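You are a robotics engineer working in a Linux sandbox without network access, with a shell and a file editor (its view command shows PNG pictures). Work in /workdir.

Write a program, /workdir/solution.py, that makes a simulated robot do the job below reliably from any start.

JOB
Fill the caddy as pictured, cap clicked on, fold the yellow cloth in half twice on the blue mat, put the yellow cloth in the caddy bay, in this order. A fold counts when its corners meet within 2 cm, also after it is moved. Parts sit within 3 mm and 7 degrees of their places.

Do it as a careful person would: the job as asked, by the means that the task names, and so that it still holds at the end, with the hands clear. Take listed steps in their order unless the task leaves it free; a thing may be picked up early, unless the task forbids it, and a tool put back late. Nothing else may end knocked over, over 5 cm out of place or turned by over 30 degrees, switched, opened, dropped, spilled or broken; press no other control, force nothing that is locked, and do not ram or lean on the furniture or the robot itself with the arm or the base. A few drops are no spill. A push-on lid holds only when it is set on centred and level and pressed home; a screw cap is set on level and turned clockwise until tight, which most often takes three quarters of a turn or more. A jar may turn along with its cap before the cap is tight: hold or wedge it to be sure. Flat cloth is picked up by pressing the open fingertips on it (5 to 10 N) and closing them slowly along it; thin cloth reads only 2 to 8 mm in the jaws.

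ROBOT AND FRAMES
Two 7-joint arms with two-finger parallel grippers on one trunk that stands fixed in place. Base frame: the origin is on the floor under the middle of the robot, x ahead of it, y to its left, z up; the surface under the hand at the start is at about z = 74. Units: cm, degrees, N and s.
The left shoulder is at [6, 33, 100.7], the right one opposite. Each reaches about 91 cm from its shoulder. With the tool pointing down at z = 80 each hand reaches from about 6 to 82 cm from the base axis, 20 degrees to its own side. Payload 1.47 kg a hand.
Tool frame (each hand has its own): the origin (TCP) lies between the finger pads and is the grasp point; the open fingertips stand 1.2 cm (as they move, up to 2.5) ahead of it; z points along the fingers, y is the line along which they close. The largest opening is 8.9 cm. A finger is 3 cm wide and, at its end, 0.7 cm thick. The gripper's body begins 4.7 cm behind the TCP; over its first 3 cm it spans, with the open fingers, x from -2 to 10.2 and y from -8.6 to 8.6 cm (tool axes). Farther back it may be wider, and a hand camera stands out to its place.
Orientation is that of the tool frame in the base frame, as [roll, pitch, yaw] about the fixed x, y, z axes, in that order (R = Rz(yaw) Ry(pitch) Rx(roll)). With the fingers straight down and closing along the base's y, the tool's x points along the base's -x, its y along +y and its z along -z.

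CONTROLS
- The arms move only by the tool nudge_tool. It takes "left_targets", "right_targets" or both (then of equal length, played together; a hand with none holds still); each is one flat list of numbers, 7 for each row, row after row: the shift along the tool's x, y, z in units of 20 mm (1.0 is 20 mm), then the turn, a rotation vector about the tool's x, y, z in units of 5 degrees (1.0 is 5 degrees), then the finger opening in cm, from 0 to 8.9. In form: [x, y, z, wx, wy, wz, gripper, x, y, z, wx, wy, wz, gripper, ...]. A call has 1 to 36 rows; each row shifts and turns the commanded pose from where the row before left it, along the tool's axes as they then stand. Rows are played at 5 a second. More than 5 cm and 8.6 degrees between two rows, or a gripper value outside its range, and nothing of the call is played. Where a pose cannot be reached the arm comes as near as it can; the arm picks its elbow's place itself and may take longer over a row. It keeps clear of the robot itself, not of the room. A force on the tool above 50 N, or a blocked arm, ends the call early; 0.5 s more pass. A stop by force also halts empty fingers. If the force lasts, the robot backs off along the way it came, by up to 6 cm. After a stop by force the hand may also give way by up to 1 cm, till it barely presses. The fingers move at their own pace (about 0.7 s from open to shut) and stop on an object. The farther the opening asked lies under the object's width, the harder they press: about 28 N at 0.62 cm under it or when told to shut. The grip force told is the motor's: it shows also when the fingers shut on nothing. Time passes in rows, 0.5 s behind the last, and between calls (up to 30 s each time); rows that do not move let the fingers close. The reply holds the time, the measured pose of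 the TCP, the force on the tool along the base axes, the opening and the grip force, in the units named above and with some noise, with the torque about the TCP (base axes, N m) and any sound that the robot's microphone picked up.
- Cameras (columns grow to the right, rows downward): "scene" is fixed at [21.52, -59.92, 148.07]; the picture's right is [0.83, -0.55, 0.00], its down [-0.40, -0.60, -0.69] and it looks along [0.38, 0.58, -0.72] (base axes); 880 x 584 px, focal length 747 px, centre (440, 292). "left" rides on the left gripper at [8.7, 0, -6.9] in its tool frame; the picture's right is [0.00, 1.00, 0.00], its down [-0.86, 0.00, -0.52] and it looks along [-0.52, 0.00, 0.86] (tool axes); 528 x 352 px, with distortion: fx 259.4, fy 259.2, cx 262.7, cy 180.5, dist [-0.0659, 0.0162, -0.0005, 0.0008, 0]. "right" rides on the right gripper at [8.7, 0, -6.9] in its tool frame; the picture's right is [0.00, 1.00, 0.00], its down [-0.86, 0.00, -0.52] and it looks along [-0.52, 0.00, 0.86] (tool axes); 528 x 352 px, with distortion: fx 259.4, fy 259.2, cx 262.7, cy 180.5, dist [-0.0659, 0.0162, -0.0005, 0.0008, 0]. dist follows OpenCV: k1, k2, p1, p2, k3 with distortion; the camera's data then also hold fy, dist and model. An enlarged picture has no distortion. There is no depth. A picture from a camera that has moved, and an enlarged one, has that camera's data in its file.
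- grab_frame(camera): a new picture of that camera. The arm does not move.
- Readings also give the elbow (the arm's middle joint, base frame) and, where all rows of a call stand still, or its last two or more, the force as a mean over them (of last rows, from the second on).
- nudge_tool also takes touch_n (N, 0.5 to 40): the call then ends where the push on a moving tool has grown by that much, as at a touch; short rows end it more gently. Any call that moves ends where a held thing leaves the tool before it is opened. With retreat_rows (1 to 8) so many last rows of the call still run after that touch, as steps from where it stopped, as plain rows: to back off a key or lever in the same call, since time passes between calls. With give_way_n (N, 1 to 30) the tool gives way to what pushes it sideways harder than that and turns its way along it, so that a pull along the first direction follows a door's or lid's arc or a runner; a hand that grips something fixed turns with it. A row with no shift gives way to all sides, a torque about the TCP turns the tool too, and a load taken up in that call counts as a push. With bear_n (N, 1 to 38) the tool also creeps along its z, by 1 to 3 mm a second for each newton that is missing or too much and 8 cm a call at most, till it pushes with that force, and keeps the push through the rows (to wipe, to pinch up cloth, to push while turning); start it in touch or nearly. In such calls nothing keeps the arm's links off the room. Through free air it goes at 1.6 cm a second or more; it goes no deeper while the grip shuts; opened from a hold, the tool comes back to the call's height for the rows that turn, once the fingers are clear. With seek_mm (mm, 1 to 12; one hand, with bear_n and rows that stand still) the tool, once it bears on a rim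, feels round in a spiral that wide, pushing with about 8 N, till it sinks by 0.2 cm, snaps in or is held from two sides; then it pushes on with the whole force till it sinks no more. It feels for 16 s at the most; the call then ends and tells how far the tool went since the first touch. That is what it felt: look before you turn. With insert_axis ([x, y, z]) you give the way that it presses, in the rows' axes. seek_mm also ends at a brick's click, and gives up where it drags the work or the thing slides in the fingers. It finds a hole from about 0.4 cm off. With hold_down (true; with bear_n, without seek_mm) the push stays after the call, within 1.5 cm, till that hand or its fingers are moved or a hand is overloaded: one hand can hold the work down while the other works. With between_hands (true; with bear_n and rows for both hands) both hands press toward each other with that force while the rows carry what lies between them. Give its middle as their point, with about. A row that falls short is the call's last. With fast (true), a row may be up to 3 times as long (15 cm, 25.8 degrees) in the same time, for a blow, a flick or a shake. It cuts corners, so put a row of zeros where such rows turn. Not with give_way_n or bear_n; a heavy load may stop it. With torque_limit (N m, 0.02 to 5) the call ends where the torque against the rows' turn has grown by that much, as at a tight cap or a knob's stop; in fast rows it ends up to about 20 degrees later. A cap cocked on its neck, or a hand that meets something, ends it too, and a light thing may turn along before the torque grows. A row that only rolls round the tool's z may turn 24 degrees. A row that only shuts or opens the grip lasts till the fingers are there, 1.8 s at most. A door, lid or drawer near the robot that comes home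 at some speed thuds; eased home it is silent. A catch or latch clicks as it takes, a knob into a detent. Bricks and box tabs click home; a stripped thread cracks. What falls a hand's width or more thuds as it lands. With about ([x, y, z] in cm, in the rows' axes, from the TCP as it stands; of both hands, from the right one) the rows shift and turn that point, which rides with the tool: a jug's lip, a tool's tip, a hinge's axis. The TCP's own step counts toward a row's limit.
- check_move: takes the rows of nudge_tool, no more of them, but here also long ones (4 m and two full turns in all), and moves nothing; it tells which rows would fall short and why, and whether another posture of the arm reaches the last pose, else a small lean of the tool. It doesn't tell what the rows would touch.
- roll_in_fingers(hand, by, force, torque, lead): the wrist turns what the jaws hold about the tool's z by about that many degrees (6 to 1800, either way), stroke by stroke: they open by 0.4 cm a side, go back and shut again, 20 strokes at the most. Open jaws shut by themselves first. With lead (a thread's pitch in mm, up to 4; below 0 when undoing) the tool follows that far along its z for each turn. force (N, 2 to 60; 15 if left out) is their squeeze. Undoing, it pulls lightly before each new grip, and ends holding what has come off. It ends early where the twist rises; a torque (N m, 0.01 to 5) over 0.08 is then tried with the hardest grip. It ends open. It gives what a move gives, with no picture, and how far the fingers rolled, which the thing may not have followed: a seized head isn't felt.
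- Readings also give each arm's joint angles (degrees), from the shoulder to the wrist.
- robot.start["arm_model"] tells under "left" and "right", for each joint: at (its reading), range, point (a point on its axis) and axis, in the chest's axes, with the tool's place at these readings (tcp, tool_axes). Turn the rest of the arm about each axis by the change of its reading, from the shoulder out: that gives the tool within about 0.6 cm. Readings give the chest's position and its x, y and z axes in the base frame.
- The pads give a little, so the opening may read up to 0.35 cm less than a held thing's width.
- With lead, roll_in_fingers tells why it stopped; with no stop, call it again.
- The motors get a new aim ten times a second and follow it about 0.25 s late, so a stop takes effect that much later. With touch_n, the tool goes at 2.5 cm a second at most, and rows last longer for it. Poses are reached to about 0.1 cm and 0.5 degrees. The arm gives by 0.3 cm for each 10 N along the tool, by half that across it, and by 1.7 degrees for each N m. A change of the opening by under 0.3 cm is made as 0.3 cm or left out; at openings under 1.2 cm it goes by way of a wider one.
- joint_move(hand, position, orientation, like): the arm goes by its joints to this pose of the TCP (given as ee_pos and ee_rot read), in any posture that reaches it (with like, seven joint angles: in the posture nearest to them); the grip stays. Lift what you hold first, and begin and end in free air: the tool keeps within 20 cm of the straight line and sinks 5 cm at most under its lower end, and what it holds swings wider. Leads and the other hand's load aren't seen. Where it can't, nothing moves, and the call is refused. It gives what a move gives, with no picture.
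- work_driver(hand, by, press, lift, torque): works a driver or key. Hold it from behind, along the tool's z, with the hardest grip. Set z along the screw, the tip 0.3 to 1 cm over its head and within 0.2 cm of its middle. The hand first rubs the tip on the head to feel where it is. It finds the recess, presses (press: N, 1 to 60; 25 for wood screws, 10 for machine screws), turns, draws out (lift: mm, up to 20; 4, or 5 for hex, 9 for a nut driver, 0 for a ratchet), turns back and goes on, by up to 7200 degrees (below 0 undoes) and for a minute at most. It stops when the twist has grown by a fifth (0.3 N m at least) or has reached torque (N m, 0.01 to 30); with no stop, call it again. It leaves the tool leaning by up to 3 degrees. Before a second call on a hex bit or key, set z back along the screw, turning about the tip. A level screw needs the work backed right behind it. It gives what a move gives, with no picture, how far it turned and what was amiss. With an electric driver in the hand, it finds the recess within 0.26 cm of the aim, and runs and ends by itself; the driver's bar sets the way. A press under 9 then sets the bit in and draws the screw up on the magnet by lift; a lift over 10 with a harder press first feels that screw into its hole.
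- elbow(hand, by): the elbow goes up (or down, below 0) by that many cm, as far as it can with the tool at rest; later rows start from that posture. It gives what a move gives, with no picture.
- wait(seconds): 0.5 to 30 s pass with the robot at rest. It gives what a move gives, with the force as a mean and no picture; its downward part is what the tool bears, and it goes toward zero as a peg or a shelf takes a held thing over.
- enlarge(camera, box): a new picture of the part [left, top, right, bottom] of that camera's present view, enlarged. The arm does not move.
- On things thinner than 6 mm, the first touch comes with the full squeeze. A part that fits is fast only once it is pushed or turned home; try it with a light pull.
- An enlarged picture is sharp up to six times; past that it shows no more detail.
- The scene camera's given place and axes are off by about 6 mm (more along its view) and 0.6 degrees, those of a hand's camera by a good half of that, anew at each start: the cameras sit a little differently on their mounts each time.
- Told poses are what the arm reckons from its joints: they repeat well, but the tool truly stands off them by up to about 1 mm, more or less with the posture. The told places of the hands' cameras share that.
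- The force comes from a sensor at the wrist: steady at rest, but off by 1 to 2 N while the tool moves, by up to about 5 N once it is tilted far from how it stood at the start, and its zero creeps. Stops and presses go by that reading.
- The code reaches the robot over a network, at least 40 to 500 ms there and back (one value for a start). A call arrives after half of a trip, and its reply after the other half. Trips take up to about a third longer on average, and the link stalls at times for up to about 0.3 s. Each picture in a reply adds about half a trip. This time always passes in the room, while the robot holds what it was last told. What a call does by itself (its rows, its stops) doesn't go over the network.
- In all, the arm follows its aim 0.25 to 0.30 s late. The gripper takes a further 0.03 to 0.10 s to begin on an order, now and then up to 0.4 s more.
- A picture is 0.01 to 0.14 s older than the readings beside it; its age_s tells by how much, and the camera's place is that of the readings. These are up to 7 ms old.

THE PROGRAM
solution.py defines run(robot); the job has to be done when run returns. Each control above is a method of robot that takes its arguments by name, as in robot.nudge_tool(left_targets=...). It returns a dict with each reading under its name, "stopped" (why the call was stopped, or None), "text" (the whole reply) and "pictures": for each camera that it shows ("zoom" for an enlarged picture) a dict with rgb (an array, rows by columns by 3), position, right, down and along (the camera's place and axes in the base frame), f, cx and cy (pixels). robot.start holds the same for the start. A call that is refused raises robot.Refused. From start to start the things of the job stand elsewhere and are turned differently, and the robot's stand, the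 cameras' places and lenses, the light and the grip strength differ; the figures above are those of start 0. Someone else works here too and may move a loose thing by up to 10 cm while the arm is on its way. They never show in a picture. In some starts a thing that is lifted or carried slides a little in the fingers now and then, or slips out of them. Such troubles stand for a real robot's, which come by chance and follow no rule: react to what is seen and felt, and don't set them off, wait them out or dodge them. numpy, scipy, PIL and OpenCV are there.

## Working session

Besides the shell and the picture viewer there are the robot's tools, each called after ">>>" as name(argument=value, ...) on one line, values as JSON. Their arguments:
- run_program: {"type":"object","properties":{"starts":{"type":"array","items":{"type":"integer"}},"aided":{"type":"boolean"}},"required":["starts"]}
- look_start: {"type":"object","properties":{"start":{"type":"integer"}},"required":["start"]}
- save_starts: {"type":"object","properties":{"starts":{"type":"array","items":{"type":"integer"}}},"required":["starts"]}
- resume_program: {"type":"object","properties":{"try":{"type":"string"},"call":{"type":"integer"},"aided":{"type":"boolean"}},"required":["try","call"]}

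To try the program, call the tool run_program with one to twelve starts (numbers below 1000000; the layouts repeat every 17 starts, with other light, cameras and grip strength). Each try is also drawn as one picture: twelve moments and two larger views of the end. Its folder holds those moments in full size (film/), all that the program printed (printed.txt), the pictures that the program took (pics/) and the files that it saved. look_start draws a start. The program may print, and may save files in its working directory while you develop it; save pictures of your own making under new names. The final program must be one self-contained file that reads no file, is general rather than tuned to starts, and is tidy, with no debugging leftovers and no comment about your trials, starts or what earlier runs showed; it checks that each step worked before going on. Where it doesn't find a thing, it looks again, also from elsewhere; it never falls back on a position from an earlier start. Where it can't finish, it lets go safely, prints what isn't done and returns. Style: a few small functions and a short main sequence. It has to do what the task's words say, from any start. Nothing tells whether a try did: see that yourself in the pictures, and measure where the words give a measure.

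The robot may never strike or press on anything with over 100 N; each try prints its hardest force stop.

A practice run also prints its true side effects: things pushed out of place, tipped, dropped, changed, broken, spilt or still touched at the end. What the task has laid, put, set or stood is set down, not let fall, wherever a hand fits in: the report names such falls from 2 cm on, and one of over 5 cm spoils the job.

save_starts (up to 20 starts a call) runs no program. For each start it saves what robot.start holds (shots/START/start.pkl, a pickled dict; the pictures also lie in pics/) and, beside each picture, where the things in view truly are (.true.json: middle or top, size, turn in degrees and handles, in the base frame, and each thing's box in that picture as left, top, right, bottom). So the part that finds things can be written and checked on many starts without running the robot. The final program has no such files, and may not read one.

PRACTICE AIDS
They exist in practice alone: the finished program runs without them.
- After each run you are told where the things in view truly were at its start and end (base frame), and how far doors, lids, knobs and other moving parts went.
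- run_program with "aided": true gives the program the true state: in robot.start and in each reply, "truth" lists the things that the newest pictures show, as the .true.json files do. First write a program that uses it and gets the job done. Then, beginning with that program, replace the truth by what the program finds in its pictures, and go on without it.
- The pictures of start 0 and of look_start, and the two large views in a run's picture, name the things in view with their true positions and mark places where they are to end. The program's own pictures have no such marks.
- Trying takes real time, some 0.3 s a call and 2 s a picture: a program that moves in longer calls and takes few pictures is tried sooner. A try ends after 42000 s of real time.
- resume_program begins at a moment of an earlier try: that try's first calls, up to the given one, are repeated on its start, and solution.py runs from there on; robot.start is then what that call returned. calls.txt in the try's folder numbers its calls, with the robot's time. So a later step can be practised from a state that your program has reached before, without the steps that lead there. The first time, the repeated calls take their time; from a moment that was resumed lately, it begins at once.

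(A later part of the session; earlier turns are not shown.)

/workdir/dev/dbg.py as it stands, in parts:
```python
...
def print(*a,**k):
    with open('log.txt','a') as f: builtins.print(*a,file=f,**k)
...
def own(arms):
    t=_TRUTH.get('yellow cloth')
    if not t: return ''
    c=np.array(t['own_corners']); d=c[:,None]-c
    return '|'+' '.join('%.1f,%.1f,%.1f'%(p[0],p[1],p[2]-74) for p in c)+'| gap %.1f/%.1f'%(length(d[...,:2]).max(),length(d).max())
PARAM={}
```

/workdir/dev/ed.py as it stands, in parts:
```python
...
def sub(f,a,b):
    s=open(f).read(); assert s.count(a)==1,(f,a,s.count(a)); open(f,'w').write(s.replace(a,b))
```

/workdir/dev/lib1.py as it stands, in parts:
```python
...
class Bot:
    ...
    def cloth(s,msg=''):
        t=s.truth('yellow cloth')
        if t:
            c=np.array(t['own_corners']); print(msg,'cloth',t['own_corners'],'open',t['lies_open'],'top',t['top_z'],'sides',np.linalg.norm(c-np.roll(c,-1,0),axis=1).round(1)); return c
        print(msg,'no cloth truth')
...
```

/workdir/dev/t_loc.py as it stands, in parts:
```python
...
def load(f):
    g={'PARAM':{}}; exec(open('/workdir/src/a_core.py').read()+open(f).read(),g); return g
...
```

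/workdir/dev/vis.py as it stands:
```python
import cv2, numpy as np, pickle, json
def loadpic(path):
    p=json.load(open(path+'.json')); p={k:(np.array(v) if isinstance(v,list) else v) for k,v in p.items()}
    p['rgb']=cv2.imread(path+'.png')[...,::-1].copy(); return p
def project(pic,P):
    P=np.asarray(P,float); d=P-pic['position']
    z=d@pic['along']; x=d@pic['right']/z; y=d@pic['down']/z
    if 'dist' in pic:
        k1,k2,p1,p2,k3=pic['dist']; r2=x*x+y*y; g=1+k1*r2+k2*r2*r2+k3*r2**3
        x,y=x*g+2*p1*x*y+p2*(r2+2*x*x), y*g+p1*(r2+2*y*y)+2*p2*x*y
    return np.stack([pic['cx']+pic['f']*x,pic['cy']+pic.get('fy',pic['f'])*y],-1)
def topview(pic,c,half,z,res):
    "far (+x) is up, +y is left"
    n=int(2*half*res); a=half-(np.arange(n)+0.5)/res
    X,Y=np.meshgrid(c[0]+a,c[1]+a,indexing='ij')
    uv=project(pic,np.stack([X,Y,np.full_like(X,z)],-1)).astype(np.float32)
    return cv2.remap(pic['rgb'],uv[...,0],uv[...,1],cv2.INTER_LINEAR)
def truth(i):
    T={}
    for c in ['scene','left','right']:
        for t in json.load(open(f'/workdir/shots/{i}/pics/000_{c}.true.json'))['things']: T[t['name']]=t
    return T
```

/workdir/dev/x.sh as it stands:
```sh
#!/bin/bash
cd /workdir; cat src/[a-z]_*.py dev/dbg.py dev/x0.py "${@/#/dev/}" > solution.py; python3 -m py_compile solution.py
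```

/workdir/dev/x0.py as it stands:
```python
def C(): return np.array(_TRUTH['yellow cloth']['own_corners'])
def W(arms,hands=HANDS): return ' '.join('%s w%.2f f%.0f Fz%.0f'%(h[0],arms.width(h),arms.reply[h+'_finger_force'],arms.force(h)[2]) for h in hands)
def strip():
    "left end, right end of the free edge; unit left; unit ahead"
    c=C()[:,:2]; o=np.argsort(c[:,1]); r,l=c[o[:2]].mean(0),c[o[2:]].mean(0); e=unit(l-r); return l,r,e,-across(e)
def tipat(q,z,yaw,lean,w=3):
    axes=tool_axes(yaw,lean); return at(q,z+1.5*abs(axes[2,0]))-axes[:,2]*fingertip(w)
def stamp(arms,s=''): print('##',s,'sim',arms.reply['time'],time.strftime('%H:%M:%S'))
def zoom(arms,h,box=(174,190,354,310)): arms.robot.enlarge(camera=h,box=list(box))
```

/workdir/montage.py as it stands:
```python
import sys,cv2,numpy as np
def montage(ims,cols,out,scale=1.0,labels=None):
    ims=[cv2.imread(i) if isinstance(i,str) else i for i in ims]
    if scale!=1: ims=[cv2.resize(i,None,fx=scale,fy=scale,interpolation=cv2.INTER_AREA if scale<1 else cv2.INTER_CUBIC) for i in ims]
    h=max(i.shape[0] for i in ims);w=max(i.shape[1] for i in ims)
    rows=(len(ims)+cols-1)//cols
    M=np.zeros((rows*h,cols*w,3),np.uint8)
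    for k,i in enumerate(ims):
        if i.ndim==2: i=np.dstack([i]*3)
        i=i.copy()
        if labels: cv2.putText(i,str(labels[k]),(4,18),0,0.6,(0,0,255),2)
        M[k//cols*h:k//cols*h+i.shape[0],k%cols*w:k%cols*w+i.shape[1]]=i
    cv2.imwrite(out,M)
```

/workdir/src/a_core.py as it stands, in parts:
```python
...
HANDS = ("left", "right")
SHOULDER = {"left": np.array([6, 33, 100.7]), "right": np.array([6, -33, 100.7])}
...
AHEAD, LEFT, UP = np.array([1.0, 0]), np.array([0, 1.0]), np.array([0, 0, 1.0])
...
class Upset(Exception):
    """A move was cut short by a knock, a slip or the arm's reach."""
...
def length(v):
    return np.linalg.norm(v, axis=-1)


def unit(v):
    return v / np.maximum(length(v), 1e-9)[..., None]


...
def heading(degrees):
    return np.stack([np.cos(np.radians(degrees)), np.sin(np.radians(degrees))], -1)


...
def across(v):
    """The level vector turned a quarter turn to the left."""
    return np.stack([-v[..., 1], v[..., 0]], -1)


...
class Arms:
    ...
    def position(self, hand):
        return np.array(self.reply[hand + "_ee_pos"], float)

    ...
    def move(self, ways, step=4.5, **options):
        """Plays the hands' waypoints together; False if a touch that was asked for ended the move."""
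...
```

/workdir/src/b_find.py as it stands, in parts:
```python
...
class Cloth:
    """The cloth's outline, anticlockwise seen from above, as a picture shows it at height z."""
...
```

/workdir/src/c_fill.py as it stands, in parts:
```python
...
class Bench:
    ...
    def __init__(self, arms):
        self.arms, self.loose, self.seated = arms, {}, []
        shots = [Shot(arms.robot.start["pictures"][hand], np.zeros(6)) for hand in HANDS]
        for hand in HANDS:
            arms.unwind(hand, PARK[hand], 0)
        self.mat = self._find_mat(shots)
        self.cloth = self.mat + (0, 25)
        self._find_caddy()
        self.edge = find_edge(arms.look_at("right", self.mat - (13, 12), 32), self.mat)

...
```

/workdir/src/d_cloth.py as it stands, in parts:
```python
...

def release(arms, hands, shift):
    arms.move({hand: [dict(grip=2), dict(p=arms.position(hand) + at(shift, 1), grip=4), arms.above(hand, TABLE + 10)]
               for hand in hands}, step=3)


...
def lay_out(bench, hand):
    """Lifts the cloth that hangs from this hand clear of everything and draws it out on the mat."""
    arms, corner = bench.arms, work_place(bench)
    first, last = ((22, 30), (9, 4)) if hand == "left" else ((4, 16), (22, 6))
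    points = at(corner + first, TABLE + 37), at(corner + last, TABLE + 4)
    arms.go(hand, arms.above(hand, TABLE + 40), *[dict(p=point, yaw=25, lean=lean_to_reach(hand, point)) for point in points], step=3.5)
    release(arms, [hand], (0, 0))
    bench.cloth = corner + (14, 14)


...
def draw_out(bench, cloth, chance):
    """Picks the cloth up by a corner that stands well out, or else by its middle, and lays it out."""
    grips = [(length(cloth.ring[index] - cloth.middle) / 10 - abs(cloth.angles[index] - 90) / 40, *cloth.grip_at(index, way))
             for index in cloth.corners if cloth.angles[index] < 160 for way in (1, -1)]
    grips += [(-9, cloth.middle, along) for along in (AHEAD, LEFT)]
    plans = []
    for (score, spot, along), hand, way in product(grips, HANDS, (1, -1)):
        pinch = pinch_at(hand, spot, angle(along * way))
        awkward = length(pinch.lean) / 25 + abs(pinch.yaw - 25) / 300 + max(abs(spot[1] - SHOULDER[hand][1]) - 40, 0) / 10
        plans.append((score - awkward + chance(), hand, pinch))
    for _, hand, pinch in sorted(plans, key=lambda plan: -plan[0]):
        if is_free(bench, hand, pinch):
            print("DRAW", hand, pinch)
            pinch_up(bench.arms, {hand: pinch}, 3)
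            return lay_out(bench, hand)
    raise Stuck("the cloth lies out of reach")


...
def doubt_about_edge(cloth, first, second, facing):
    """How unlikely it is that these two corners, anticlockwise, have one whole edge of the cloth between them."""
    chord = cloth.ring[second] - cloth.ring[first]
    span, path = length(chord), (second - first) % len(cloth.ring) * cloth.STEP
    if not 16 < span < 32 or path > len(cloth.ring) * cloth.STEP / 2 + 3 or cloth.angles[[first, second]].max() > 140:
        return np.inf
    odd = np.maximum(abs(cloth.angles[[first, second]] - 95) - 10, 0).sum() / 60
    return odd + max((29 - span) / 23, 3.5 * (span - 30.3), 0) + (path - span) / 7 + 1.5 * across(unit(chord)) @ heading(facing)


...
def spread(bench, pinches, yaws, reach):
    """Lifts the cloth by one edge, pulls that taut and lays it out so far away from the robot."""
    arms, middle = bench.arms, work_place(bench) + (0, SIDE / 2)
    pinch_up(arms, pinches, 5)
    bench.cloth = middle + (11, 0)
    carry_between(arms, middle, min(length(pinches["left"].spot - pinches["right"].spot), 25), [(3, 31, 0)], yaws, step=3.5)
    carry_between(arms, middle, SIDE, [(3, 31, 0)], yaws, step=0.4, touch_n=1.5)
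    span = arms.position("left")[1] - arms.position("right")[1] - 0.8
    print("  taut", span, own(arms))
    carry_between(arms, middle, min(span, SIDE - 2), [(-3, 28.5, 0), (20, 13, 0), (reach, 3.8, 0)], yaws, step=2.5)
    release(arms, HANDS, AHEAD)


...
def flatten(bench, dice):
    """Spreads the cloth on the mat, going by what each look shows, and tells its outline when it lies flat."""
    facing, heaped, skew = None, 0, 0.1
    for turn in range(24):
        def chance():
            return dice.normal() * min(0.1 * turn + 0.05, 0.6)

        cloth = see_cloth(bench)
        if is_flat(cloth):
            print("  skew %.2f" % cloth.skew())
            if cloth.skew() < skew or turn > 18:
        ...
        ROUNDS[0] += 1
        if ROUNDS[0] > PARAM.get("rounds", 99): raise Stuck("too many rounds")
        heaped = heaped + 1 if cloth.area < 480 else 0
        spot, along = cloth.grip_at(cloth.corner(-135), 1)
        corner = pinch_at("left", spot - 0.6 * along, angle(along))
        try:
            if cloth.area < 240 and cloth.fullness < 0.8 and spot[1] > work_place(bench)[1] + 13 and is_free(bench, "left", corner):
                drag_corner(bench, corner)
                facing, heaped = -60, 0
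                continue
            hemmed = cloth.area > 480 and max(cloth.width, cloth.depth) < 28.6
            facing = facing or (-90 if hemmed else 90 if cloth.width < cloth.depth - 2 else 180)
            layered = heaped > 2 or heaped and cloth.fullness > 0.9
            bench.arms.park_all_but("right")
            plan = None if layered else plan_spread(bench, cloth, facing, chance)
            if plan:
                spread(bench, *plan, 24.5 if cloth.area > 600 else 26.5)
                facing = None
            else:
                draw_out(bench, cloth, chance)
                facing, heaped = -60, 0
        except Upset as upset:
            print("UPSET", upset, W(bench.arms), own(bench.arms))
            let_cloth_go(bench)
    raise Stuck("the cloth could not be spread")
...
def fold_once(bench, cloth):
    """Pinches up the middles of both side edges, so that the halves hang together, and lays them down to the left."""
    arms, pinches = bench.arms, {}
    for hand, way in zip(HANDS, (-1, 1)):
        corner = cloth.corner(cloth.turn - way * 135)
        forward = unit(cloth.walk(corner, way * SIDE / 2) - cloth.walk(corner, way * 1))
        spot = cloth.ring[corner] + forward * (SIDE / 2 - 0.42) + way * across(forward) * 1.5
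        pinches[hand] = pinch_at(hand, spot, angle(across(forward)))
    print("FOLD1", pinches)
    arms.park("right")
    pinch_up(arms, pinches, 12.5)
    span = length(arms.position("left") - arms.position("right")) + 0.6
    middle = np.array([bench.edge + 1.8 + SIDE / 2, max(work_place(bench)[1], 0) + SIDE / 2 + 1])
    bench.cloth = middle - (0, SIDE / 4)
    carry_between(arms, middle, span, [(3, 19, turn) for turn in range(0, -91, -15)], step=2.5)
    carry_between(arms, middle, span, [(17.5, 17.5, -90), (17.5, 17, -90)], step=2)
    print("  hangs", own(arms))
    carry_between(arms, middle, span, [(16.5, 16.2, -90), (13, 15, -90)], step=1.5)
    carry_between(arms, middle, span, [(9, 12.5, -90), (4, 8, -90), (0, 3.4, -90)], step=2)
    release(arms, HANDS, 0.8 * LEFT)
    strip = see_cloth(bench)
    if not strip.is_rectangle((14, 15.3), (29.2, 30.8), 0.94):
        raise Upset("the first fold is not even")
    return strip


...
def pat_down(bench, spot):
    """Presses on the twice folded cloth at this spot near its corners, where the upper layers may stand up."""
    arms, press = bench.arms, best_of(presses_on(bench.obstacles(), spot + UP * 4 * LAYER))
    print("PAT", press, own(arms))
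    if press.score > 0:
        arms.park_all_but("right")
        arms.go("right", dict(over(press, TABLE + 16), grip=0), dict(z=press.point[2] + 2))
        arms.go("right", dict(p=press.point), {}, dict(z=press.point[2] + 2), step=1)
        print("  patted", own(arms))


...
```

```bash
cd /workdir && ls runs/052_start67 | head; cat dev/rounds.py; cat dev/m3.py; cat dev/sum.sh; python3 - <<'E'
import json,glob,numpy as np
for s in range(17):
    fs=glob.glob(f'shots/{s}/**/*.true.json',recursive=True)
    T={}
    for f in fs:
        d=json.load(open(f))
        for t in (d if isinstance(d,list) else d.get('things',[])): T[t['name']]=t
    mat=[t for n,t in T.items() if 'mat' in n][0]; m=np.array(mat.get('centre') or mat.get('top'))
    out=[]
    for n,t in T.items():
        c=t.get('centre') or t.get('top')
        if c is None: continue
        r=np.array(c)-m
        if r[1]>15 and abs(r[0])<45 and r[1]<75: out.append(f"{n}({r[0]:.0f},{r[1]:.0f},{r[2]:.0f})")
    print(s,m[:2].round(0),' '.join(out))
E
```

```text
calls.txt
film
film.png
log.txt
pics
printed.txt
solution.py
import sys,glob,re; sys.path.insert(0,'/workdir'); sys.path.insert(0,'/workdir/dev')
from vis import *
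from montage import montage
# rounds.py run:start:first ... : the picture before each round, true corners (blue, numbered), pinches (red)
ims=[];lab=[];px=200;half=20;R=px/half/2
for a in sys.argv[1:]:
    run,s,first=a.split(':'); d=f'/workdir/runs/{run}_start{s}'
    fs=[f for f in sorted(glob.glob(d+'/pics/*.png')) if '/000_' not in f and f.endswith(('left.png','right.png'))]; n=0
    for l in open(d+'/log.txt'):
        if ' SEE ' in l: see=l
        if re.match('SPREAD|DRAW|DRAG|FOLD1',l):
            n+=1
            if n<=int(first): continue
            c=np.array(re.search(r'SEE \[\s*(\S+)\s+(\S+?)\s*\]',see).groups(),float); f=fs[int(re.search(r'#(\d+)',see)[1])]
            im=topview(loadpic(f[:-4]),c,half,74.2,R)[:px,:px,::-1].copy(); P=lambda q:(int((half-(q[1]-c[1]))*R),int((half-(q[0]-c[0]))*R))
            if '|' in see:
                for i,t in enumerate(see.split('|')[1].split()): q=[float(v) for v in t.split(',')]; cv2.circle(im,P(q),2,(0,0,0),-1); cv2.putText(im,str(i),P(q),0,0.45,(255,255,255),1)
            for m in re.finditer(r'spot=array\(\[\s*(\S+?)\s*,\s*(\S+?)\s*\]',l): cv2.circle(im,P([float(v) for v in m.groups()]),4,(0,0,255),2)
            ims.append(im); lab.append(f'{s}.{n} {l[:6]}')
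montage(ims,7,'/workdir/tmp/m.png',1,lab)
MATS={(55,13,56,-10):0,(50,8,52,-12):1,(60,8,72,-27):2,(45,13,48,-19):3,(60,8,64,-29):4,(60,18,65,-13):5,(60,8,67,-20):6,(55,13,58,-24):7,(70,3,74,-17):8,(50,13,54,-9):9,(55,18,60,-13):10,(70,3,75,-28):11,(60,8,63,-15):12,(60,8,66,-17):13,(70,13,75,-18):14,(60,13,66,-15):15,(60,18,67,-6):16}
def layout(bench): return MATS[min(MATS,key=lambda k:length(np.array(k)-np.r_[bench.mat,bench.caddy[:2]]))]
def run(robot):
    arms=Arms(_spy(robot)); stamp(arms); bench=Bench(arms); k=layout(bench); PARAM.update(VAR.get(k,{})); print('LAYOUT',k,PARAM,'edge',bench.edge)
    try:
        if PARAM.get('fill'): fill_caddy(bench); print('FILLED')
        else: bench.loose={}; bench.seated=[*SOCKETED,CAP]
        fold_and_stow(bench); print('DONE')
    except (Upset,Stuck,robot.Refused) as e: print('END',repr(e))
    stamp(arms)
#!/bin/bash
# sum.sh run: one block per start
for d in /workdir/runs/$1_start*; do echo "== ${d##*start} $(grep -o 'LAYOUT [0-9]*' $d/log.txt) rounds $(grep -cE '^(SPREAD|DRAW|DRAG)' $d/log.txt) $(grep -E 'skew|fringe' $d/log.txt | sed -E 's/\|.*\| gap/g/; s/ +/ /g' | tr '\n' ';') $(grep -E '^(Not done|The hands)' $d/log.txt | sed -E 's/.*\(/END (/')"; grep -E "^UPSET" $d/log.txt | sed -E 's/; the commanded pose is now the measured one//; s/\|.*\| gap/g/' | cut -c1-170; done
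0 [55. 14.] yellow cloth(5,25,2)
1 [50.  8.] yellow cloth(0,20,2)
2 [60.  8.] yellow cloth(2,23,2)
3 [45. 14.] yellow cloth(3,24,1)
4 [60.  8.] yellow cloth(-0,30,2)
5 [60. 18.] yellow cloth(3,33,2)
6 [60.  8.] yellow cloth(-4,23,2)
7 [55. 14.] yellow cloth(4,26,2)
8 [70.  4.] yellow cloth(4,20,2)
9 [50. 14.] yellow cloth(-3,28,2)
10 [55. 18.] yellow cloth(-1,26,2)
11 [70.  4.] yellow cloth(3,22,2) marker pen(-36,50,13)
12 [60.  8.] yellow cloth(7,24,2)
13 [60.  8.] yellow cloth(-4,27,2)
14 [70. 14.] yellow cloth(-4,28,2)
15 [60. 14.] yellow cloth(-4,28,2)
16 [60. 18.] yellow cloth(1,32,2)
```

```bash
cd /workdir && python3 dev/rounds.py 052:67:2 052:76:2 052:75:2 && grep -E "^(SPREAD|DRAW|DRAG|FOLD1|##|UPSET)| SEE" runs/052_start67/log.txt | sed -E 's/\|.*\| gap/g/' | cut -c1-150 | tail -42
```

```text
  SEE [54.69 25.78] area 757 w 29.47 d 26.41 full 0.972 turn 3.7 g 38.2/38.2 432.9 14:28 #57
FOLD1 {'left': Pinch(spot=array([55.55, 38.76]), yaw=93.74041754053589, lean=array([0., 0.])), 'right': Pinch(spot=array([56.77, 13.12]), yaw=94.86816
  SEE [55.92 21.82] area 422 w 14.54 d 29.85 full 0.973 turn -0.2 g 29.7/29.7 471.7 14:33 #58
  SEE [52.52 21.73] area 415 w 14.70 d 29.55 full 0.955 turn -0.2 g 29.3/29.3 493.5 14:34 #59
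  SEE [60.8  21.48] area 200 w 14.60 d 16.08 full 0.851 turn -0.1 g 3.3/3.9 536.4 14:37 #60
UPSET the second fold is not even l w8.84 f0 Fz0 r w8.87 f0 Fz0 g 3.3/3.9
  SEE [60.92 21.47] area 198 w 14.60 d 15.90 full 0.854 turn -1.1 g 3.3/3.9 545.2 14:37 #61
DRAW left Pinch(spot=array([54.46, 26.32]), yaw=-1.2176074818768567, lean=array([0., 0.]))
  SEE [51.58 24.12] area 208 w 15.79 d 16.05 full 0.820 turn 27.7 g 9.7/9.7 576.1 14:40 #62
DRAW left Pinch(spot=array([47.74, 17.67]), yaw=14.46510698798863, lean=array([0., 0.]))
  SEE [51.35 23.62] area 220 w 17.28 d 18.70 full 0.679 turn 19.7 g 11.1/11.1 610.1 14:44 #63
DRAW left Pinch(spot=array([50.38, 29.59]), yaw=18.616220428284013, lean=array([0., 0.]))
UPSET stopped in row 29 (left hand): the held thing left the tool; the commanded pose is now the measured one l w0.00 f23 Fz0 r w8.87 f0 Fz1 g 21.6/21
  SEE [62.25 30.45] area 247 w 24.67 d 16.05 full 0.624 turn -14.8 g 21.6/21.6 645.3 14:47 #64
  SEE [62.15 30.42] area 245 w 24.64 d 15.79 full 0.630 turn -14.9 g 21.6/21.6 647.3 14:47 #65
SPREAD -60 doubt 0.15 (Pinch(spot=array([69.26, 37.06]), yaw=75.05525627924536, lean=array([0., 0.])), Pinch(spot=array([53.72, 21.59]), yaw=54.260070
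  SEE [62.55 27.68] area 360 w 31.18 d 18.57 full 0.622 turn -8.5 g 28.8/28.8 682.3 14:51 #66
  SEE [62.33 27.75] area 350 w 31.14 d 18.28 full 0.614 turn -8.0 g 28.8/28.8 683.7 14:51 #67
DRAW left Pinch(spot=array([54.94, 22.43]), yaw=-120.30248485732716, lean=array([0., 0.]))
  SEE [54.48 26.82] area 219 w 27.36 d 14.66 full 0.547 turn -4.2 g 23.3/23.3 721.7 14:54 #68
SPREAD -60 doubt 0.50 (Pinch(spot=array([55.41, 37.59]), yaw=106.56117726978817, lean=array([0., 0.])), Pinch(spot=array([47.53, 15.69]), yaw=95.00997
  SEE [62.96 26.46] area 243 w 32.98 d 13.17 full 0.559 turn -1.1 g 31.4/31.4 753.8 14:58 #69
  SEE [62.71 26.95] area 235 w 32.05 d 12.95 full 0.567 turn -0.8 g 31.4/31.4 755.2 14:58 #70
SPREAD 180 doubt 1.57 (Pinch(spot=array([67.64, 40.14]), yaw=47.69079741650853, lean=array([0., 0.])), Pinch(spot=array([58.58, 21.7 ]), yaw=71.170420
  SEE [66.38 24.18] area 202 w 29.98 d 11.78 full 0.573 turn -5.0 g 26.6/26.7 789.5 15:02 #71
  SEE [66.35 24.02] area 201 w 30.39 d 11.62 full 0.571 turn -6.7 g 26.6/26.7 791.7 15:02 #72
DRAW left Pinch(spot=array([69.76, 13.74]), yaw=-0.26299359284035617, lean=array([0., 0.]))
  SEE [49.28 24.6 ] area 224 w 26.72 d 13.54 full 0.619 turn -2.6 g 23.3/23.3 822.2 15:05 #73
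SPREAD -60 doubt -0.74 (Pinch(spot=array([53.49, 35.12]), yaw=102.11748502144182, lean=array([0., 0.])), Pinch(spot=array([52.77, 12.49]), yaw=82.0420
  SEE [59.28 28.15] area 367 w 33.12 d 21.32 full 0.520 turn -2.5 g 27.8/27.8 858.4 15:09 #74
  SEE [59.12 28.09] area 365 w 33.08 d 21.20 full 0.520 turn -2.1 g 27.8/27.8 860.5 15:09 #75
SPREAD 180 doubt -0.12 (Pinch(spot=array([69.39, 40.99]), yaw=34.96753736464949, lean=array([0., 0.])), Pinch(spot=array([50.82, 25.  ]), yaw=48.27419
  SEE [63.94 28.04] area 289 w 27.17 d 22.84 full 0.466 turn -25.5 g 27.8/27.8 897.7 15:14 #76
  SEE [63.91 27.99] area 281 w 27.03 d 22.75 full 0.457 turn -25.3 g 27.8/27.8 898.9 15:14 #77
DRAW left Pinch(spot=array([66.59, 14.5 ]), yaw=63.850618460061575, lean=array([0., 0.]))
  SEE [55.79 28.18] area 288 w 18.17 d 25.80 full 0.615 turn 28.9 g 23.9/23.9 928.3 15:16 #78
SPREAD -60 doubt -0.62 (Pinch(spot=array([66.53, 30.71]), yaw=80.25088658513526, lean=array([0., 0.])), Pinch(spot=array([49.36, 17.36]), yaw=33.37415
  SEE [65.97 29.83] area 375 w 24.41 d 24.68 full 0.622 turn -34.0 g 28.2/28.2 963.1 15:20 #79
  SEE [65.77 29.8 ] area 370 w 24.26 d 24.73 full 0.616 turn -34.1 g 28.2/28.2 964.7 15:21 #80
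SPREAD 180 doubt 0.54 (Pinch(spot=array([68.7 , 39.88]), yaw=6.534535467077143, lean=array([0., 0.])), Pinch(spot=array([52.87, 25.56]), yaw=60.665064
  SEE [66.37 26.62] area 251 w 24.10 d 19.26 full 0.541 turn -43.1 g 24.4/24.4 993.9 15:24 #81
  SEE [66.13 26.51] area 247 w 24.19 d 19.29 full 0.529 turn -44.0 g 24.4/24.4 996.1 15:24 #82
```

View /workdir/tmp/m.png

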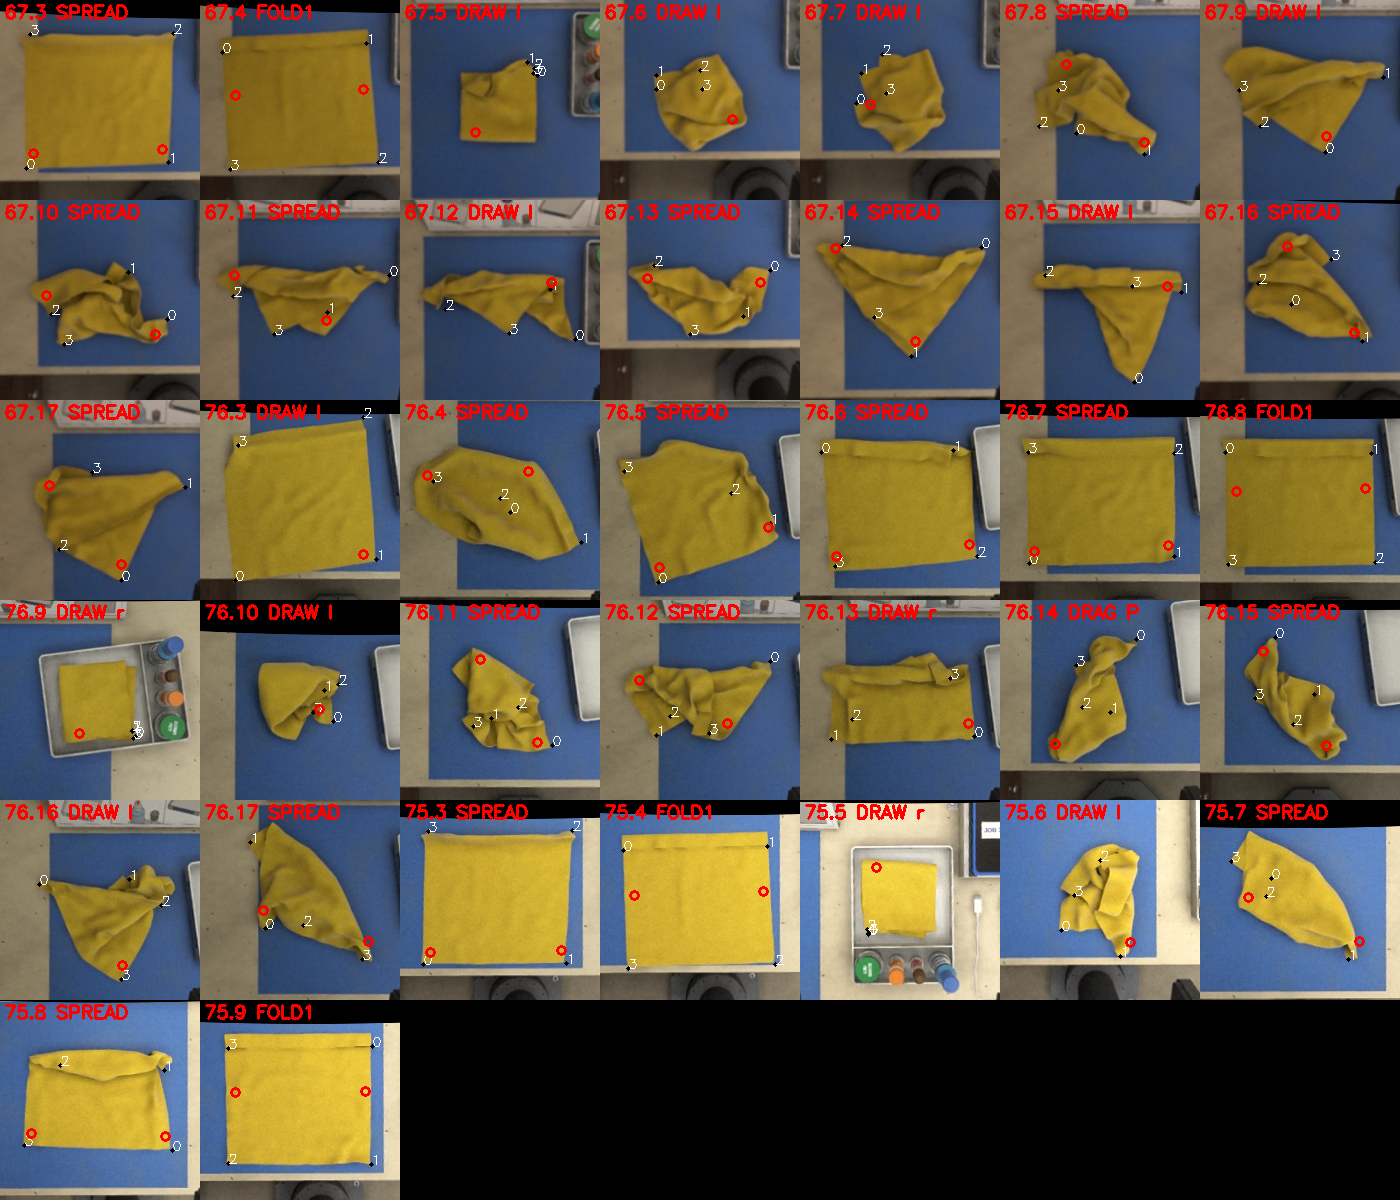

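```bash
cd /workdir && cat dev/heaps2.py; cat dev/ed.py; cp -r src tmp/src_053
```

```text
import sys,pickle; sys.path.insert(0,'/workdir'); sys.path.insert(0,'/workdir/dev')
from vis import loadpic
exec(open('/workdir/src/a_core.py').read()+open('/workdir/src/b_find.py').read())
H=pickle.load(open('/workdir/tmp/heaps.pkl','rb'))
for o in H:
    cl=Cloth(Shot(loadpic(o['f']),np.zeros(6)),o['c'],74.2); o['cands']=[]
    for i in cl.corners:
        if cl.angles[i]>150: continue
        tip=cl.ring[i]; d=length(o['q'][:,:2]-tip); f={}
        for s in (0.6,1.2,2.5,5): f['a%g'%s]=(angle(cl.walk(i,-s)-tip)-angle(cl.walk(i,s)-tip))%360
        dev=[]
        for w in (1,-1):
            P=np.array([cl.walk(i,w*s) for s in np.arange(0.6,6,0.2)]); dev.append(np.linalg.svd(P-P.mean(0))[1][1]/len(P)**.5)
        f['devmin'],f['devmax']=min(dev),max(dev)
        for r in (2,3.5):
            plan=grid(tip,r+1,0.1,74.2); g=np.log(cl.shot.colour(plan)[...,:2].sum(-1)+20); ring=cl.ring.astype(np.float32)
            m=np.zeros(g.shape,np.uint8); cv2.fillPoly(m,[np.rint((cl.ring-plan[0,0,:2])/0.1).astype(np.int32)[:,::-1]],1)
            m=(cv2.erode(m,np.ones((9,9),np.uint8))>0)&(length(plan[...,:2]-tip)<r); gs=cv2.GaussianBlur(g,(0,0),1.2); gr=np.hypot(*np.gradient(gs))*10
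            f['std%g'%r]=g[m].std() if m.sum()>5 else .1; f['grad%g'%r]=gr[m].mean() if m.sum()>5 else .1
        f['out']=length(tip-cl.middle)
        o['cands'].append(dict(i=i,tip=tip,true=int(d.argmin()) if d.min()<2.0 else -1,d=d.min(),f=f))
    cl.shot=None; o['cl']=cl.__dict__
pickle.dump(H,open('/workdir/tmp/heaps2.pkl','wb'))
A,B,C,D,M='/workdir/src/a_core.py','/workdir/src/b_find.py','/workdir/src/c_fill.py','/workdir/src/d_cloth.py','/workdir/src/z_main.py'
def sub(f,a,b):
    s=open(f).read(); assert s.count(a)==1,(f,a,s.count(a)); open(f,'w').write(s.replace(a,b))
```

```bash
cd /workdir && python3 - <<'E'
import pickle,sys
exec(open('/workdir/src/a_core.py').read()+open('/workdir/src/b_find.py').read())
H=pickle.load(open('/workdir/tmp/heaps2.pkl','rb'))
print(H[0].keys(), {k:v for k,v in H[0].items() if k not in('cl','cands','q')})
def doubt(cloth, first, second, facing, lim):
    chord = cloth.ring[second] - cloth.ring[first]
    span, path = length(chord), (second - first) % len(cloth.ring) * cloth.STEP
    a=cloth.angles[[first, second]]
    if not 16 < span < 32 or path > len(cloth.ring) * cloth.STEP / 2 + 3 or a.max() > lim or a.min()>140: return np.inf
    odd = np.maximum(abs(a - 95) - 10, 0).sum() / 60
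    return odd + max((29 - span) / 23, 3.5 * (span - 30.3), 0) + (path - span) / 7 + 1.5 * across(unit(chord)) @ heading(facing)
from collections import Counter
for lim in (140,155,165):
    cnt=Counter()
    for o in H:
        cl=Cloth.__new__(Cloth); cl.__dict__=o['cl']; prev=o.get('prev')
        facing=-60 if prev in('DRAG','DRAW') else 180
        if cl.area>600: continue
        d,i,j=min((doubt(cl,i,j,facing,lim),i,j) for i in cl.corners for j in cl.corners)
        if d>4: cnt[prev,'none']+=1; continue
        t=[length(o['q'][:,:2]-cl.ring[k]) for k in (i,j)]
        ok=all(x.min()<2.5 for x in t) and (t[0].argmin()-t[1].argmin())%2==1
        cnt[prev,'adj' if ok else 'other']+=1
    print(lim,sorted(cnt.items(),key=str))
E
```

```text
dict_keys(['run', 'f', 'c', 'q', 'act', 'prev', 'after', 'spots', 'area', 'cands', 'cl']) {'run': '045_start0', 'f': '/workdir/runs/045_start0/pics/023_left', 'c': array([62.46, 35.06]), 'act': 'DRAG', 'prev': 'none', 'after': 318.0, 'spots': array([[56.24, 29.89]]), 'area': 202.0}
140 [(('DRAG', 'adj'), 42), (('DRAG', 'other'), 2), (('DRAW!', 'adj'), 1), (('DRAW!', 'other'), 2), (('DRAW', 'adj'), 4), (('DRAW', 'none'), 2), (('DRAW', 'other'), 32), (('SPREAD!', 'adj'), 2), (('SPREAD!', 'other'), 24), (('SPREAD', 'adj'), 22), (('SPREAD', 'other'), 18), (('none!!', 'other'), 1), (('none!', 'other'), 9), (('none', 'other'), 33)]
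155 [(('DRAG', 'adj'), 42), (('DRAG', 'other'), 2), (('DRAW!', 'adj'), 1), (('DRAW!', 'other'), 2), (('DRAW', 'adj'), 4), (('DRAW', 'none'), 2), (('DRAW', 'other'), 32), (('SPREAD!', 'adj'), 1), (('SPREAD!', 'other'), 25), (('SPREAD', 'adj'), 22), (('SPREAD', 'other'), 18), (('none!!', 'other'), 1), (('none!', 'other'), 9), (('none', 'other'), 33)]
165 [(('DRAG', 'adj'), 42), (('DRAG', 'other'), 2), (('DRAW!', 'adj'), 1), (('DRAW!', 'other'), 2), (('DRAW', 'adj'), 4), (('DRAW', 'none'), 2), (('DRAW', 'other'), 32), (('SPREAD!', 'other'), 26), (('SPREAD', 'adj'), 22), (('SPREAD', 'other'), 18), (('none!!', 'other'), 1), (('none!', 'other'), 9), (('none', 'other'), 33)]
```

```bash
cd /workdir && python3 - <<'E'
import sys; sys.path.insert(0,'dev')
from ed import *
sub(C,"        self.cloth = self.mat + (0, 25)\n","        self.cloth = self.touched = self.mat + (0, 25)\n")
sub(D,'''def release(arms, hands, shift):
    arms.move(''','''def release(bench, hands, shift):
    arms = bench.arms
    bench.touched = np.mean([arms.position(hand)[:2] for hand in hands], 0)
    arms.move(''')
sub(D,'first, last = ((22, 30), (9, 4)) if hand','first, last = ((22, 44), (4, 3.5)) if hand')
sub(D,'''    release(arms, [hand], (0, 0))
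    bench.cloth = corner + (14, 14)''','''    release(bench, [hand], (0, 0))
    bench.cloth = corner + np.add(first, last) / 2 - (0, 3)''')
sub(D,'release(arms, HANDS, AHEAD)','release(bench, HANDS, AHEAD)')
sub(D,'release(arms, HANDS, 0.8 * LEFT)','release(bench, HANDS, 0.8 * LEFT)')
sub(D,'''    """Picks the cloth up by a corner that stands well out, or else by its middle, and lays it out."""
    grips = [(length(cloth.ring[index] - cloth.middle) / 10''','''    """Picks the cloth up by a corner far from where it was last held, or else by its middle, and lays it out."""
    grips = [(length(cloth.ring[index] - bench.touched) / 10''')
sub(D,'''max(abs(spot[1] - SHOULDER[hand][1]) - 40, 0) / 10
''','''max(abs(spot[1] - SHOULDER[hand][1]) - 40, 0) / 10
        awkward += hand == "right"
''')
sub(D,'cloth.angles[[first, second]].max() > 140','cloth.angles[[first, second]].max() > 160')
sub(D,'''            layered = heaped > 2 or heaped and cloth.fullness > 0.9
''','''            layered = heaped > 2 or heaped and cloth.fullness > 0.9 or drawn and length(cloth.ring - bench.touched).max() < 33
            print("  extent %.1f" % length(cloth.ring - bench.touched).max())
''')
sub(D,'facing, heaped, skew = None, 0, 0.1','facing, heaped, drawn, skew = None, 0, False, 0.1')
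sub(D,'''            if plan:
                spread(''','''            drawn = not plan
            if plan:
                spread(''')
sub(D,'''                facing, heaped = -60, 0
                continue''','''                facing, heaped, drawn = -60, 0, False
                continue''')
sub(D,'''    print("PAT", press, own(arms))
''','''    bench.touched = spot[:2]
    print("PAT", press, own(arms))
''')
E
cat > dev/v.py <<'E'
VAR={k:dict(rounds=17,attempts=4,nofill=1,redo='lay_in_bay' if k in (16,5,8,13) else 'fold_again') for k in range(17)}
E
cat > dev/m6.py <<'E'
def _always(name):
    real=globals()[name]
    def f(*a):
        r=real(*a)
        if PARAM.get('again')==name: raise Upset('forced after '+name)
        return r
    globals()[name]=f
_always('fold_again')
_fs=fold_and_stow
_lay=lay_in_bay
def lay_in_bay(*a):
    PARAM['again']='fold_again'
    return _lay(*a)
def fold_and_stow(bench):
    if PARAM.get('redo')=='fold_again': PARAM['again']='fold_again'; PARAM['redo']=None
    _fs(bench)
E
dev/x.sh v.py m5.py m6.py; sed -n 1,40p dev/dry.py; grep -n "def flatten" -A42 src/d_cloth.py
```

```text
import sys,os; sys.path.insert(0,'/workdir/dev'); from mock import *
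os.chdir('/workdir/tmp'); src=open('/workdir/solution.py').read().replace("with open('log.txt','a') as f: builtins.print(*a,file=f,**k)","pass")
g={}; exec(compile(src,'/workdir/solution.py','exec'),g)
import json; length=g['length']
def T(k):
    o={}
    for f in glob.glob(f'/workdir/shots/{k}/pics/*.true.json'):
        for t in json.load(open(f))['things']: o[t['name']]=t
    return o
def rect(c,d,w):
    o=g['Cloth'].__new__(g['Cloth']); P=np.array([(-d,-w),(d,-w),(d,w),(-d,w),(-d,-w)])/2+c
    o.ring=np.concatenate([np.linspace(a,b,int(np.linalg.norm(b-a)*10),endpoint=False) for a,b in zip(P,P[1:])]); o.area=d*w; o.shot=None; o._measure(); return o
class M(Mock):
    low=(9,None)
    def nudge_tool(s,**k):
        rows={h:np.reshape(k[h+'_targets'],(-1,7)) for h in g['HANDS'] if k.get(h+'_targets')}
        for i in range(len(next(iter(rows.values())))):
            r=Mock.nudge_tool(s,**{h+'_targets':list(v[i]) for h,v in rows.items()}); s.t-=0.9
            for h in rows:
                c=g['clearance'](s.obs,np.array(s.r[h+'_ee_pos']),R.from_euler('xyz',s.r[h+'_ee_rot'],degrees=True).as_matrix(),rows[h][i,6])
                if c<s.low[0]: s.low=(round(c,1),h,np.round(s.r[h+'_ee_pos']))
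        s.t+=0.9; return r
for k in range(17):
    t=T(k); m=M('034',0,0.3); arms=g['Arms'](m); b=g['Bench'].__new__(g['Bench']); b.arms=arms
    b.mat=np.array(t['blue mat']['top'][:2]); c=t['white caddy']; b.caddy=np.r_[c['centre'][:2],c['yaw'],0,0]; b.seated=[*g['SOCKETED'],g['CAP']]; b.loose={}; b.edge=b.mat[0]-20.5; b.follow=lambda s:True
    m.obs=b.obstacles()
    for h in g['HANDS']: arms.unwind(h,g['PARK'][h],0)
    w=g['work_place'](b); print('layout',k,w.round(1),'caddy yaw',c['yaw']); size=[29.8,14.7]; last=[None]
    def see(bench,z=0,distance=46):
        hand="left" if bench.cloth[1] > w[1] + 21 else "right"; arms.park_all_but(hand); arms.look_at(hand,bench.cloth,distance)
        c=bench.cloth.copy()
        if last[0] is not None and abs(c[0]-b.edge-size[0]/2+1.9)<1: c[0]=b.edge+size[0]/2-1.9
        last[0]=c; return rect(c,*size)
    g['see_cloth']=see; g['is_even']=lambda *a:True
    def step(n):
        if m.low[0]<1.5: print('   ',n,'clearance',m.low)
        m.low=(9,None)
    flat=rect(w+(15,14.75),26.4,29.6); assert g['is_flat'](flat)
    for facing,cl in ((180,flat),(-90,rect(w+(14,14.75),26.4,26.4)),(-90,rect(np.r_[w[0]+14,max(w[1]+14.75,w[0]-33.3)],26.4,26.4)),(90,rect(w+(14,14.75),28,22))):
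        p=g['plan_spread'](b,cl,facing,lambda:0)
225:def flatten(bench, dice):
226-    """Spreads the cloth on the mat, going by what each look shows, and tells its outline when it lies flat."""
227-    facing, heaped, drawn, skew = None, 0, False, 0.1
228-    for turn in range(24):
229-        def chance():
230-            return dice.normal() * min(0.1 * turn + 0.05, 0.6)
231-
232-        cloth = see_cloth(bench)
233-        if is_flat(cloth):
234-            print("  skew %.2f" % cloth.skew())
235-            if cloth.skew() < skew or turn > 18:
236-                return cloth
237-            facing, skew = 180, skew + 0.6
238-        ROUNDS[0] += 1
239-        if ROUNDS[0] > PARAM.get("rounds", 99): raise Stuck("too many rounds")
240-        heaped = heaped + 1 if cloth.area < 480 else 0
241-        spot, along = cloth.grip_at(cloth.corner(-135), 1)
242-        corner = pinch_at("left", spot - 0.6 * along, angle(along))
243-        try:
244-            if cloth.area < 240 and cloth.fullness < 0.8 and spot[1] > work_place(bench)[1] + 13 and is_free(bench, "left", corner):
245-                drag_corner(bench, corner)
246-                facing, heaped, drawn = -60, 0, False
247-                continue
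248-            hemmed = cloth.area > 480 and max(cloth.width, cloth.depth) < 28.6
249-            facing = facing or (-90 if hemmed else 90 if cloth.width < cloth.depth - 2 else 180)
250-            layered = heaped > 2 or heaped and cloth.fullness > 0.9 or drawn and length(cloth.ring - bench.touched).max() < 33
251-            print("  extent %.1f" % length(cloth.ring - bench.touched).max())
252-            bench.arms.park_all_but("right")
253-            plan = None if layered else plan_spread(bench, cloth, facing, chance)
254-            drawn = not plan
255-            if plan:
256-                spread(bench, *plan, 24.5 if cloth.area > 600 else 26.5)
257-                facing = None
258-            else:
259-                draw_out(bench, cloth, chance)
260-                facing, heaped = -60, 0
261-        except Upset as upset:
262-            print("UPSET", upset, W(bench.arms), own(bench.arms))
263-            let_cloth_go(bench)
264-    raise Stuck("the cloth could not be spread")
265-
266-
267-# ---------------------------------------------------------------- folding the cloth and laying it in the bay
```

```bash
cd /workdir && python3 - <<'E'
import sys; sys.path.insert(0,'dev')
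from ed import *
sub(D,'''            if cloth.area < 240 and cloth.fullness < 0.8 and spot[1]''','''            if not drawn and cloth.area < 240 and cloth.fullness < 0.8 and spot[1]''')
sub(D,'facing, heaped, drawn = -60, 0, False\n                continue','facing, heaped = -60, 0\n                continue')
E
sed -n 40,70p dev/dry.py; dev/x.sh; sed -i 's/b.seated=\[\*g/b.touched=b.mat; b.seated=[*g/' dev/dry.py; time python3 dev/dry.py 2>&1 | tail -60
```

```text
        p=g['plan_spread'](b,cl,facing,lambda:0)
        if p: g['spread'](b,*p,26.5)
        else: print('   no plan',facing)
        if p and facing==-90: print('    right-edge plan',[q.spot.round() for q in p[0].values()],[length(q.lean).round() for q in p[0].values()])
        step('spread')
    s=g['fold_once'](b,flat); step('fold1')
    fa=g['slip_out']
    def so(*a): size[0]=14.8; fa(*a)
    g['slip_out']=so
    p=g['fold_again'](b,s,0); g['slip_out']=fa; step('fold2'); p=g['turn_open_side'](b,p); step('turn'); g['lay_in_bay'](b,p,0); step('bay')
    print('   t',round(m.t))
    g['draw_out'](b,rect(b.cloth,14.8,14.8),lambda:0); step('fetch')
    for h in g['HANDS']: arms.park(h)
    g['draw_out'](b,s,lambda:0); step('draw'); g['let_cloth_go'](b)
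    right-edge plan [array([58., 11.]), array([34., 11.])] [0.0, 0.0]
    bay clearance (0.7, 'right', array([47., -8., 79.]))
   t 253
    fetch clearance (0.6, 'left', array([60., -1., 77.]))
layout 10 [36.2  1. ] caddy yaw -90.0
    spread clearance (1.3, 'right', array([63.,  2., 78.]))
    right-edge plan [array([62.,  5.]), array([38.,  5.])] [0.0, 0.0]
    spread clearance (1.3, 'right', array([63.,  2., 78.]))
    right-edge plan [array([62.,  5.]), array([38.,  5.])] [0.0, 0.0]
    spread clearance (1.3, 'right', array([63.,  2., 78.]))
    spread clearance (1.3, 'right', array([63.,  2., 78.]))
    bay clearance (0.7, 'right', array([ 49., -16.,  79.]))
   t 254
    fetch clearance (1.1, 'left', array([50., -8., 78.]))
layout 11 [51.2 -2.8] caddy yaw -90.0
    right-edge plan [array([77.,  1.]), array([53.,  1.])] [27.0, 0.0]
    right-edge plan [array([77.,  7.]), array([53.,  7.])] [20.0, 0.0]
    bay clearance (0.7, 'right', array([ 64., -31.,  79.]))
   t 268
    fetch clearance (1.1, 'right', array([ 65., -23.,  78.]))
layout 12 [41.2  4. ] caddy yaw -14.0
    spread clearance (0.5, 'right', array([67.,  5., 78.]))
    right-edge plan [array([67.,  8.]), array([43.,  8.])] [0.0, 0.0]
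    spread clearance (0.5, 'right', array([67.,  5., 78.]))
    right-edge plan [array([67.,  8.]), array([43.,  8.])] [0.0, 0.0]
    spread clearance (0.5, 'right', array([67.,  5., 78.]))
    spread clearance (0.5, 'right', array([67.,  5., 78.]))
    fold1 clearance (1.2, 'right', array([57.,  5., 77.]))
    bay clearance (0.7, 'right', array([ 55., -19.,  79.]))
   t 264
    fetch clearance (0.0, 'right', array([ 69., -24.,  77.]))
layout 13 [41.2 -0.6] caddy yaw -175.0
    right-edge plan [array([67.,  3.]), array([43.,  3.])] [0.0, 0.0]
    right-edge plan [array([67.,  3.]), array([43.,  3.])] [0.0, 0.0]
    bay clearance (0.7, 'right', array([ 58., -16.,  79.]))
   t 263
    fetch clearance (0.4, 'left', array([59., -8., 77.]))
layout 14 [51.2 -2.8] caddy yaw -90.0
    right-edge plan [array([77.,  1.]), array([53.,  1.])] [27.0, 0.0]
    right-edge plan [array([77.,  7.]), array([53.,  7.])] [20.0, 0.0]
    bay clearance (0.7, 'right', array([ 64., -21.,  79.]))
   t 267
    fetch clearance (1.1, 'right', array([ 65., -13.,  77.]))
layout 15 [41.2  2.5] caddy yaw 13.0
    right-edge plan [array([67.,  6.]), array([43.,  6.])] [0.0, 0.0]
    right-edge plan [array([67.,  6.]), array([43.,  6.])] [0.0, 0.0]
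    bay clearance (0.7, 'right', array([ 60., -22.,  79.]))
   t 264
    fetch clearance (-0.2, 'right', array([ 73., -13.,  77.]))
layout 16 [41.2 11.8] caddy yaw -1.0
    spread clearance (0.5, 'right', array([66., 13., 78.]))
    right-edge plan [array([67., 16.]), array([43., 16.])] [0.0, 0.0]
    spread clearance (0.5, 'right', array([66., 13., 78.]))
    right-edge plan [array([67., 16.]), array([43., 16.])] [0.0, 0.0]
    spread clearance (0.5, 'right', array([66., 13., 78.]))
    spread clearance (0.5, 'right', array([66., 13., 78.]))
    fold1 clearance (0.9, 'right', array([57., 14., 77.]))
    bay clearance (0.7, 'right', array([ 60., -12.,  79.]))
   t 264
    fetch clearance (1.0, 'right', array([ 72., -16.,  77.]))
real	4m6.806s
user	4m6.835s
sys	0m0.085s
```

```bash
cd /workdir && dev/x.sh v.py m5.py m6.py
```

```text
(no output)
```

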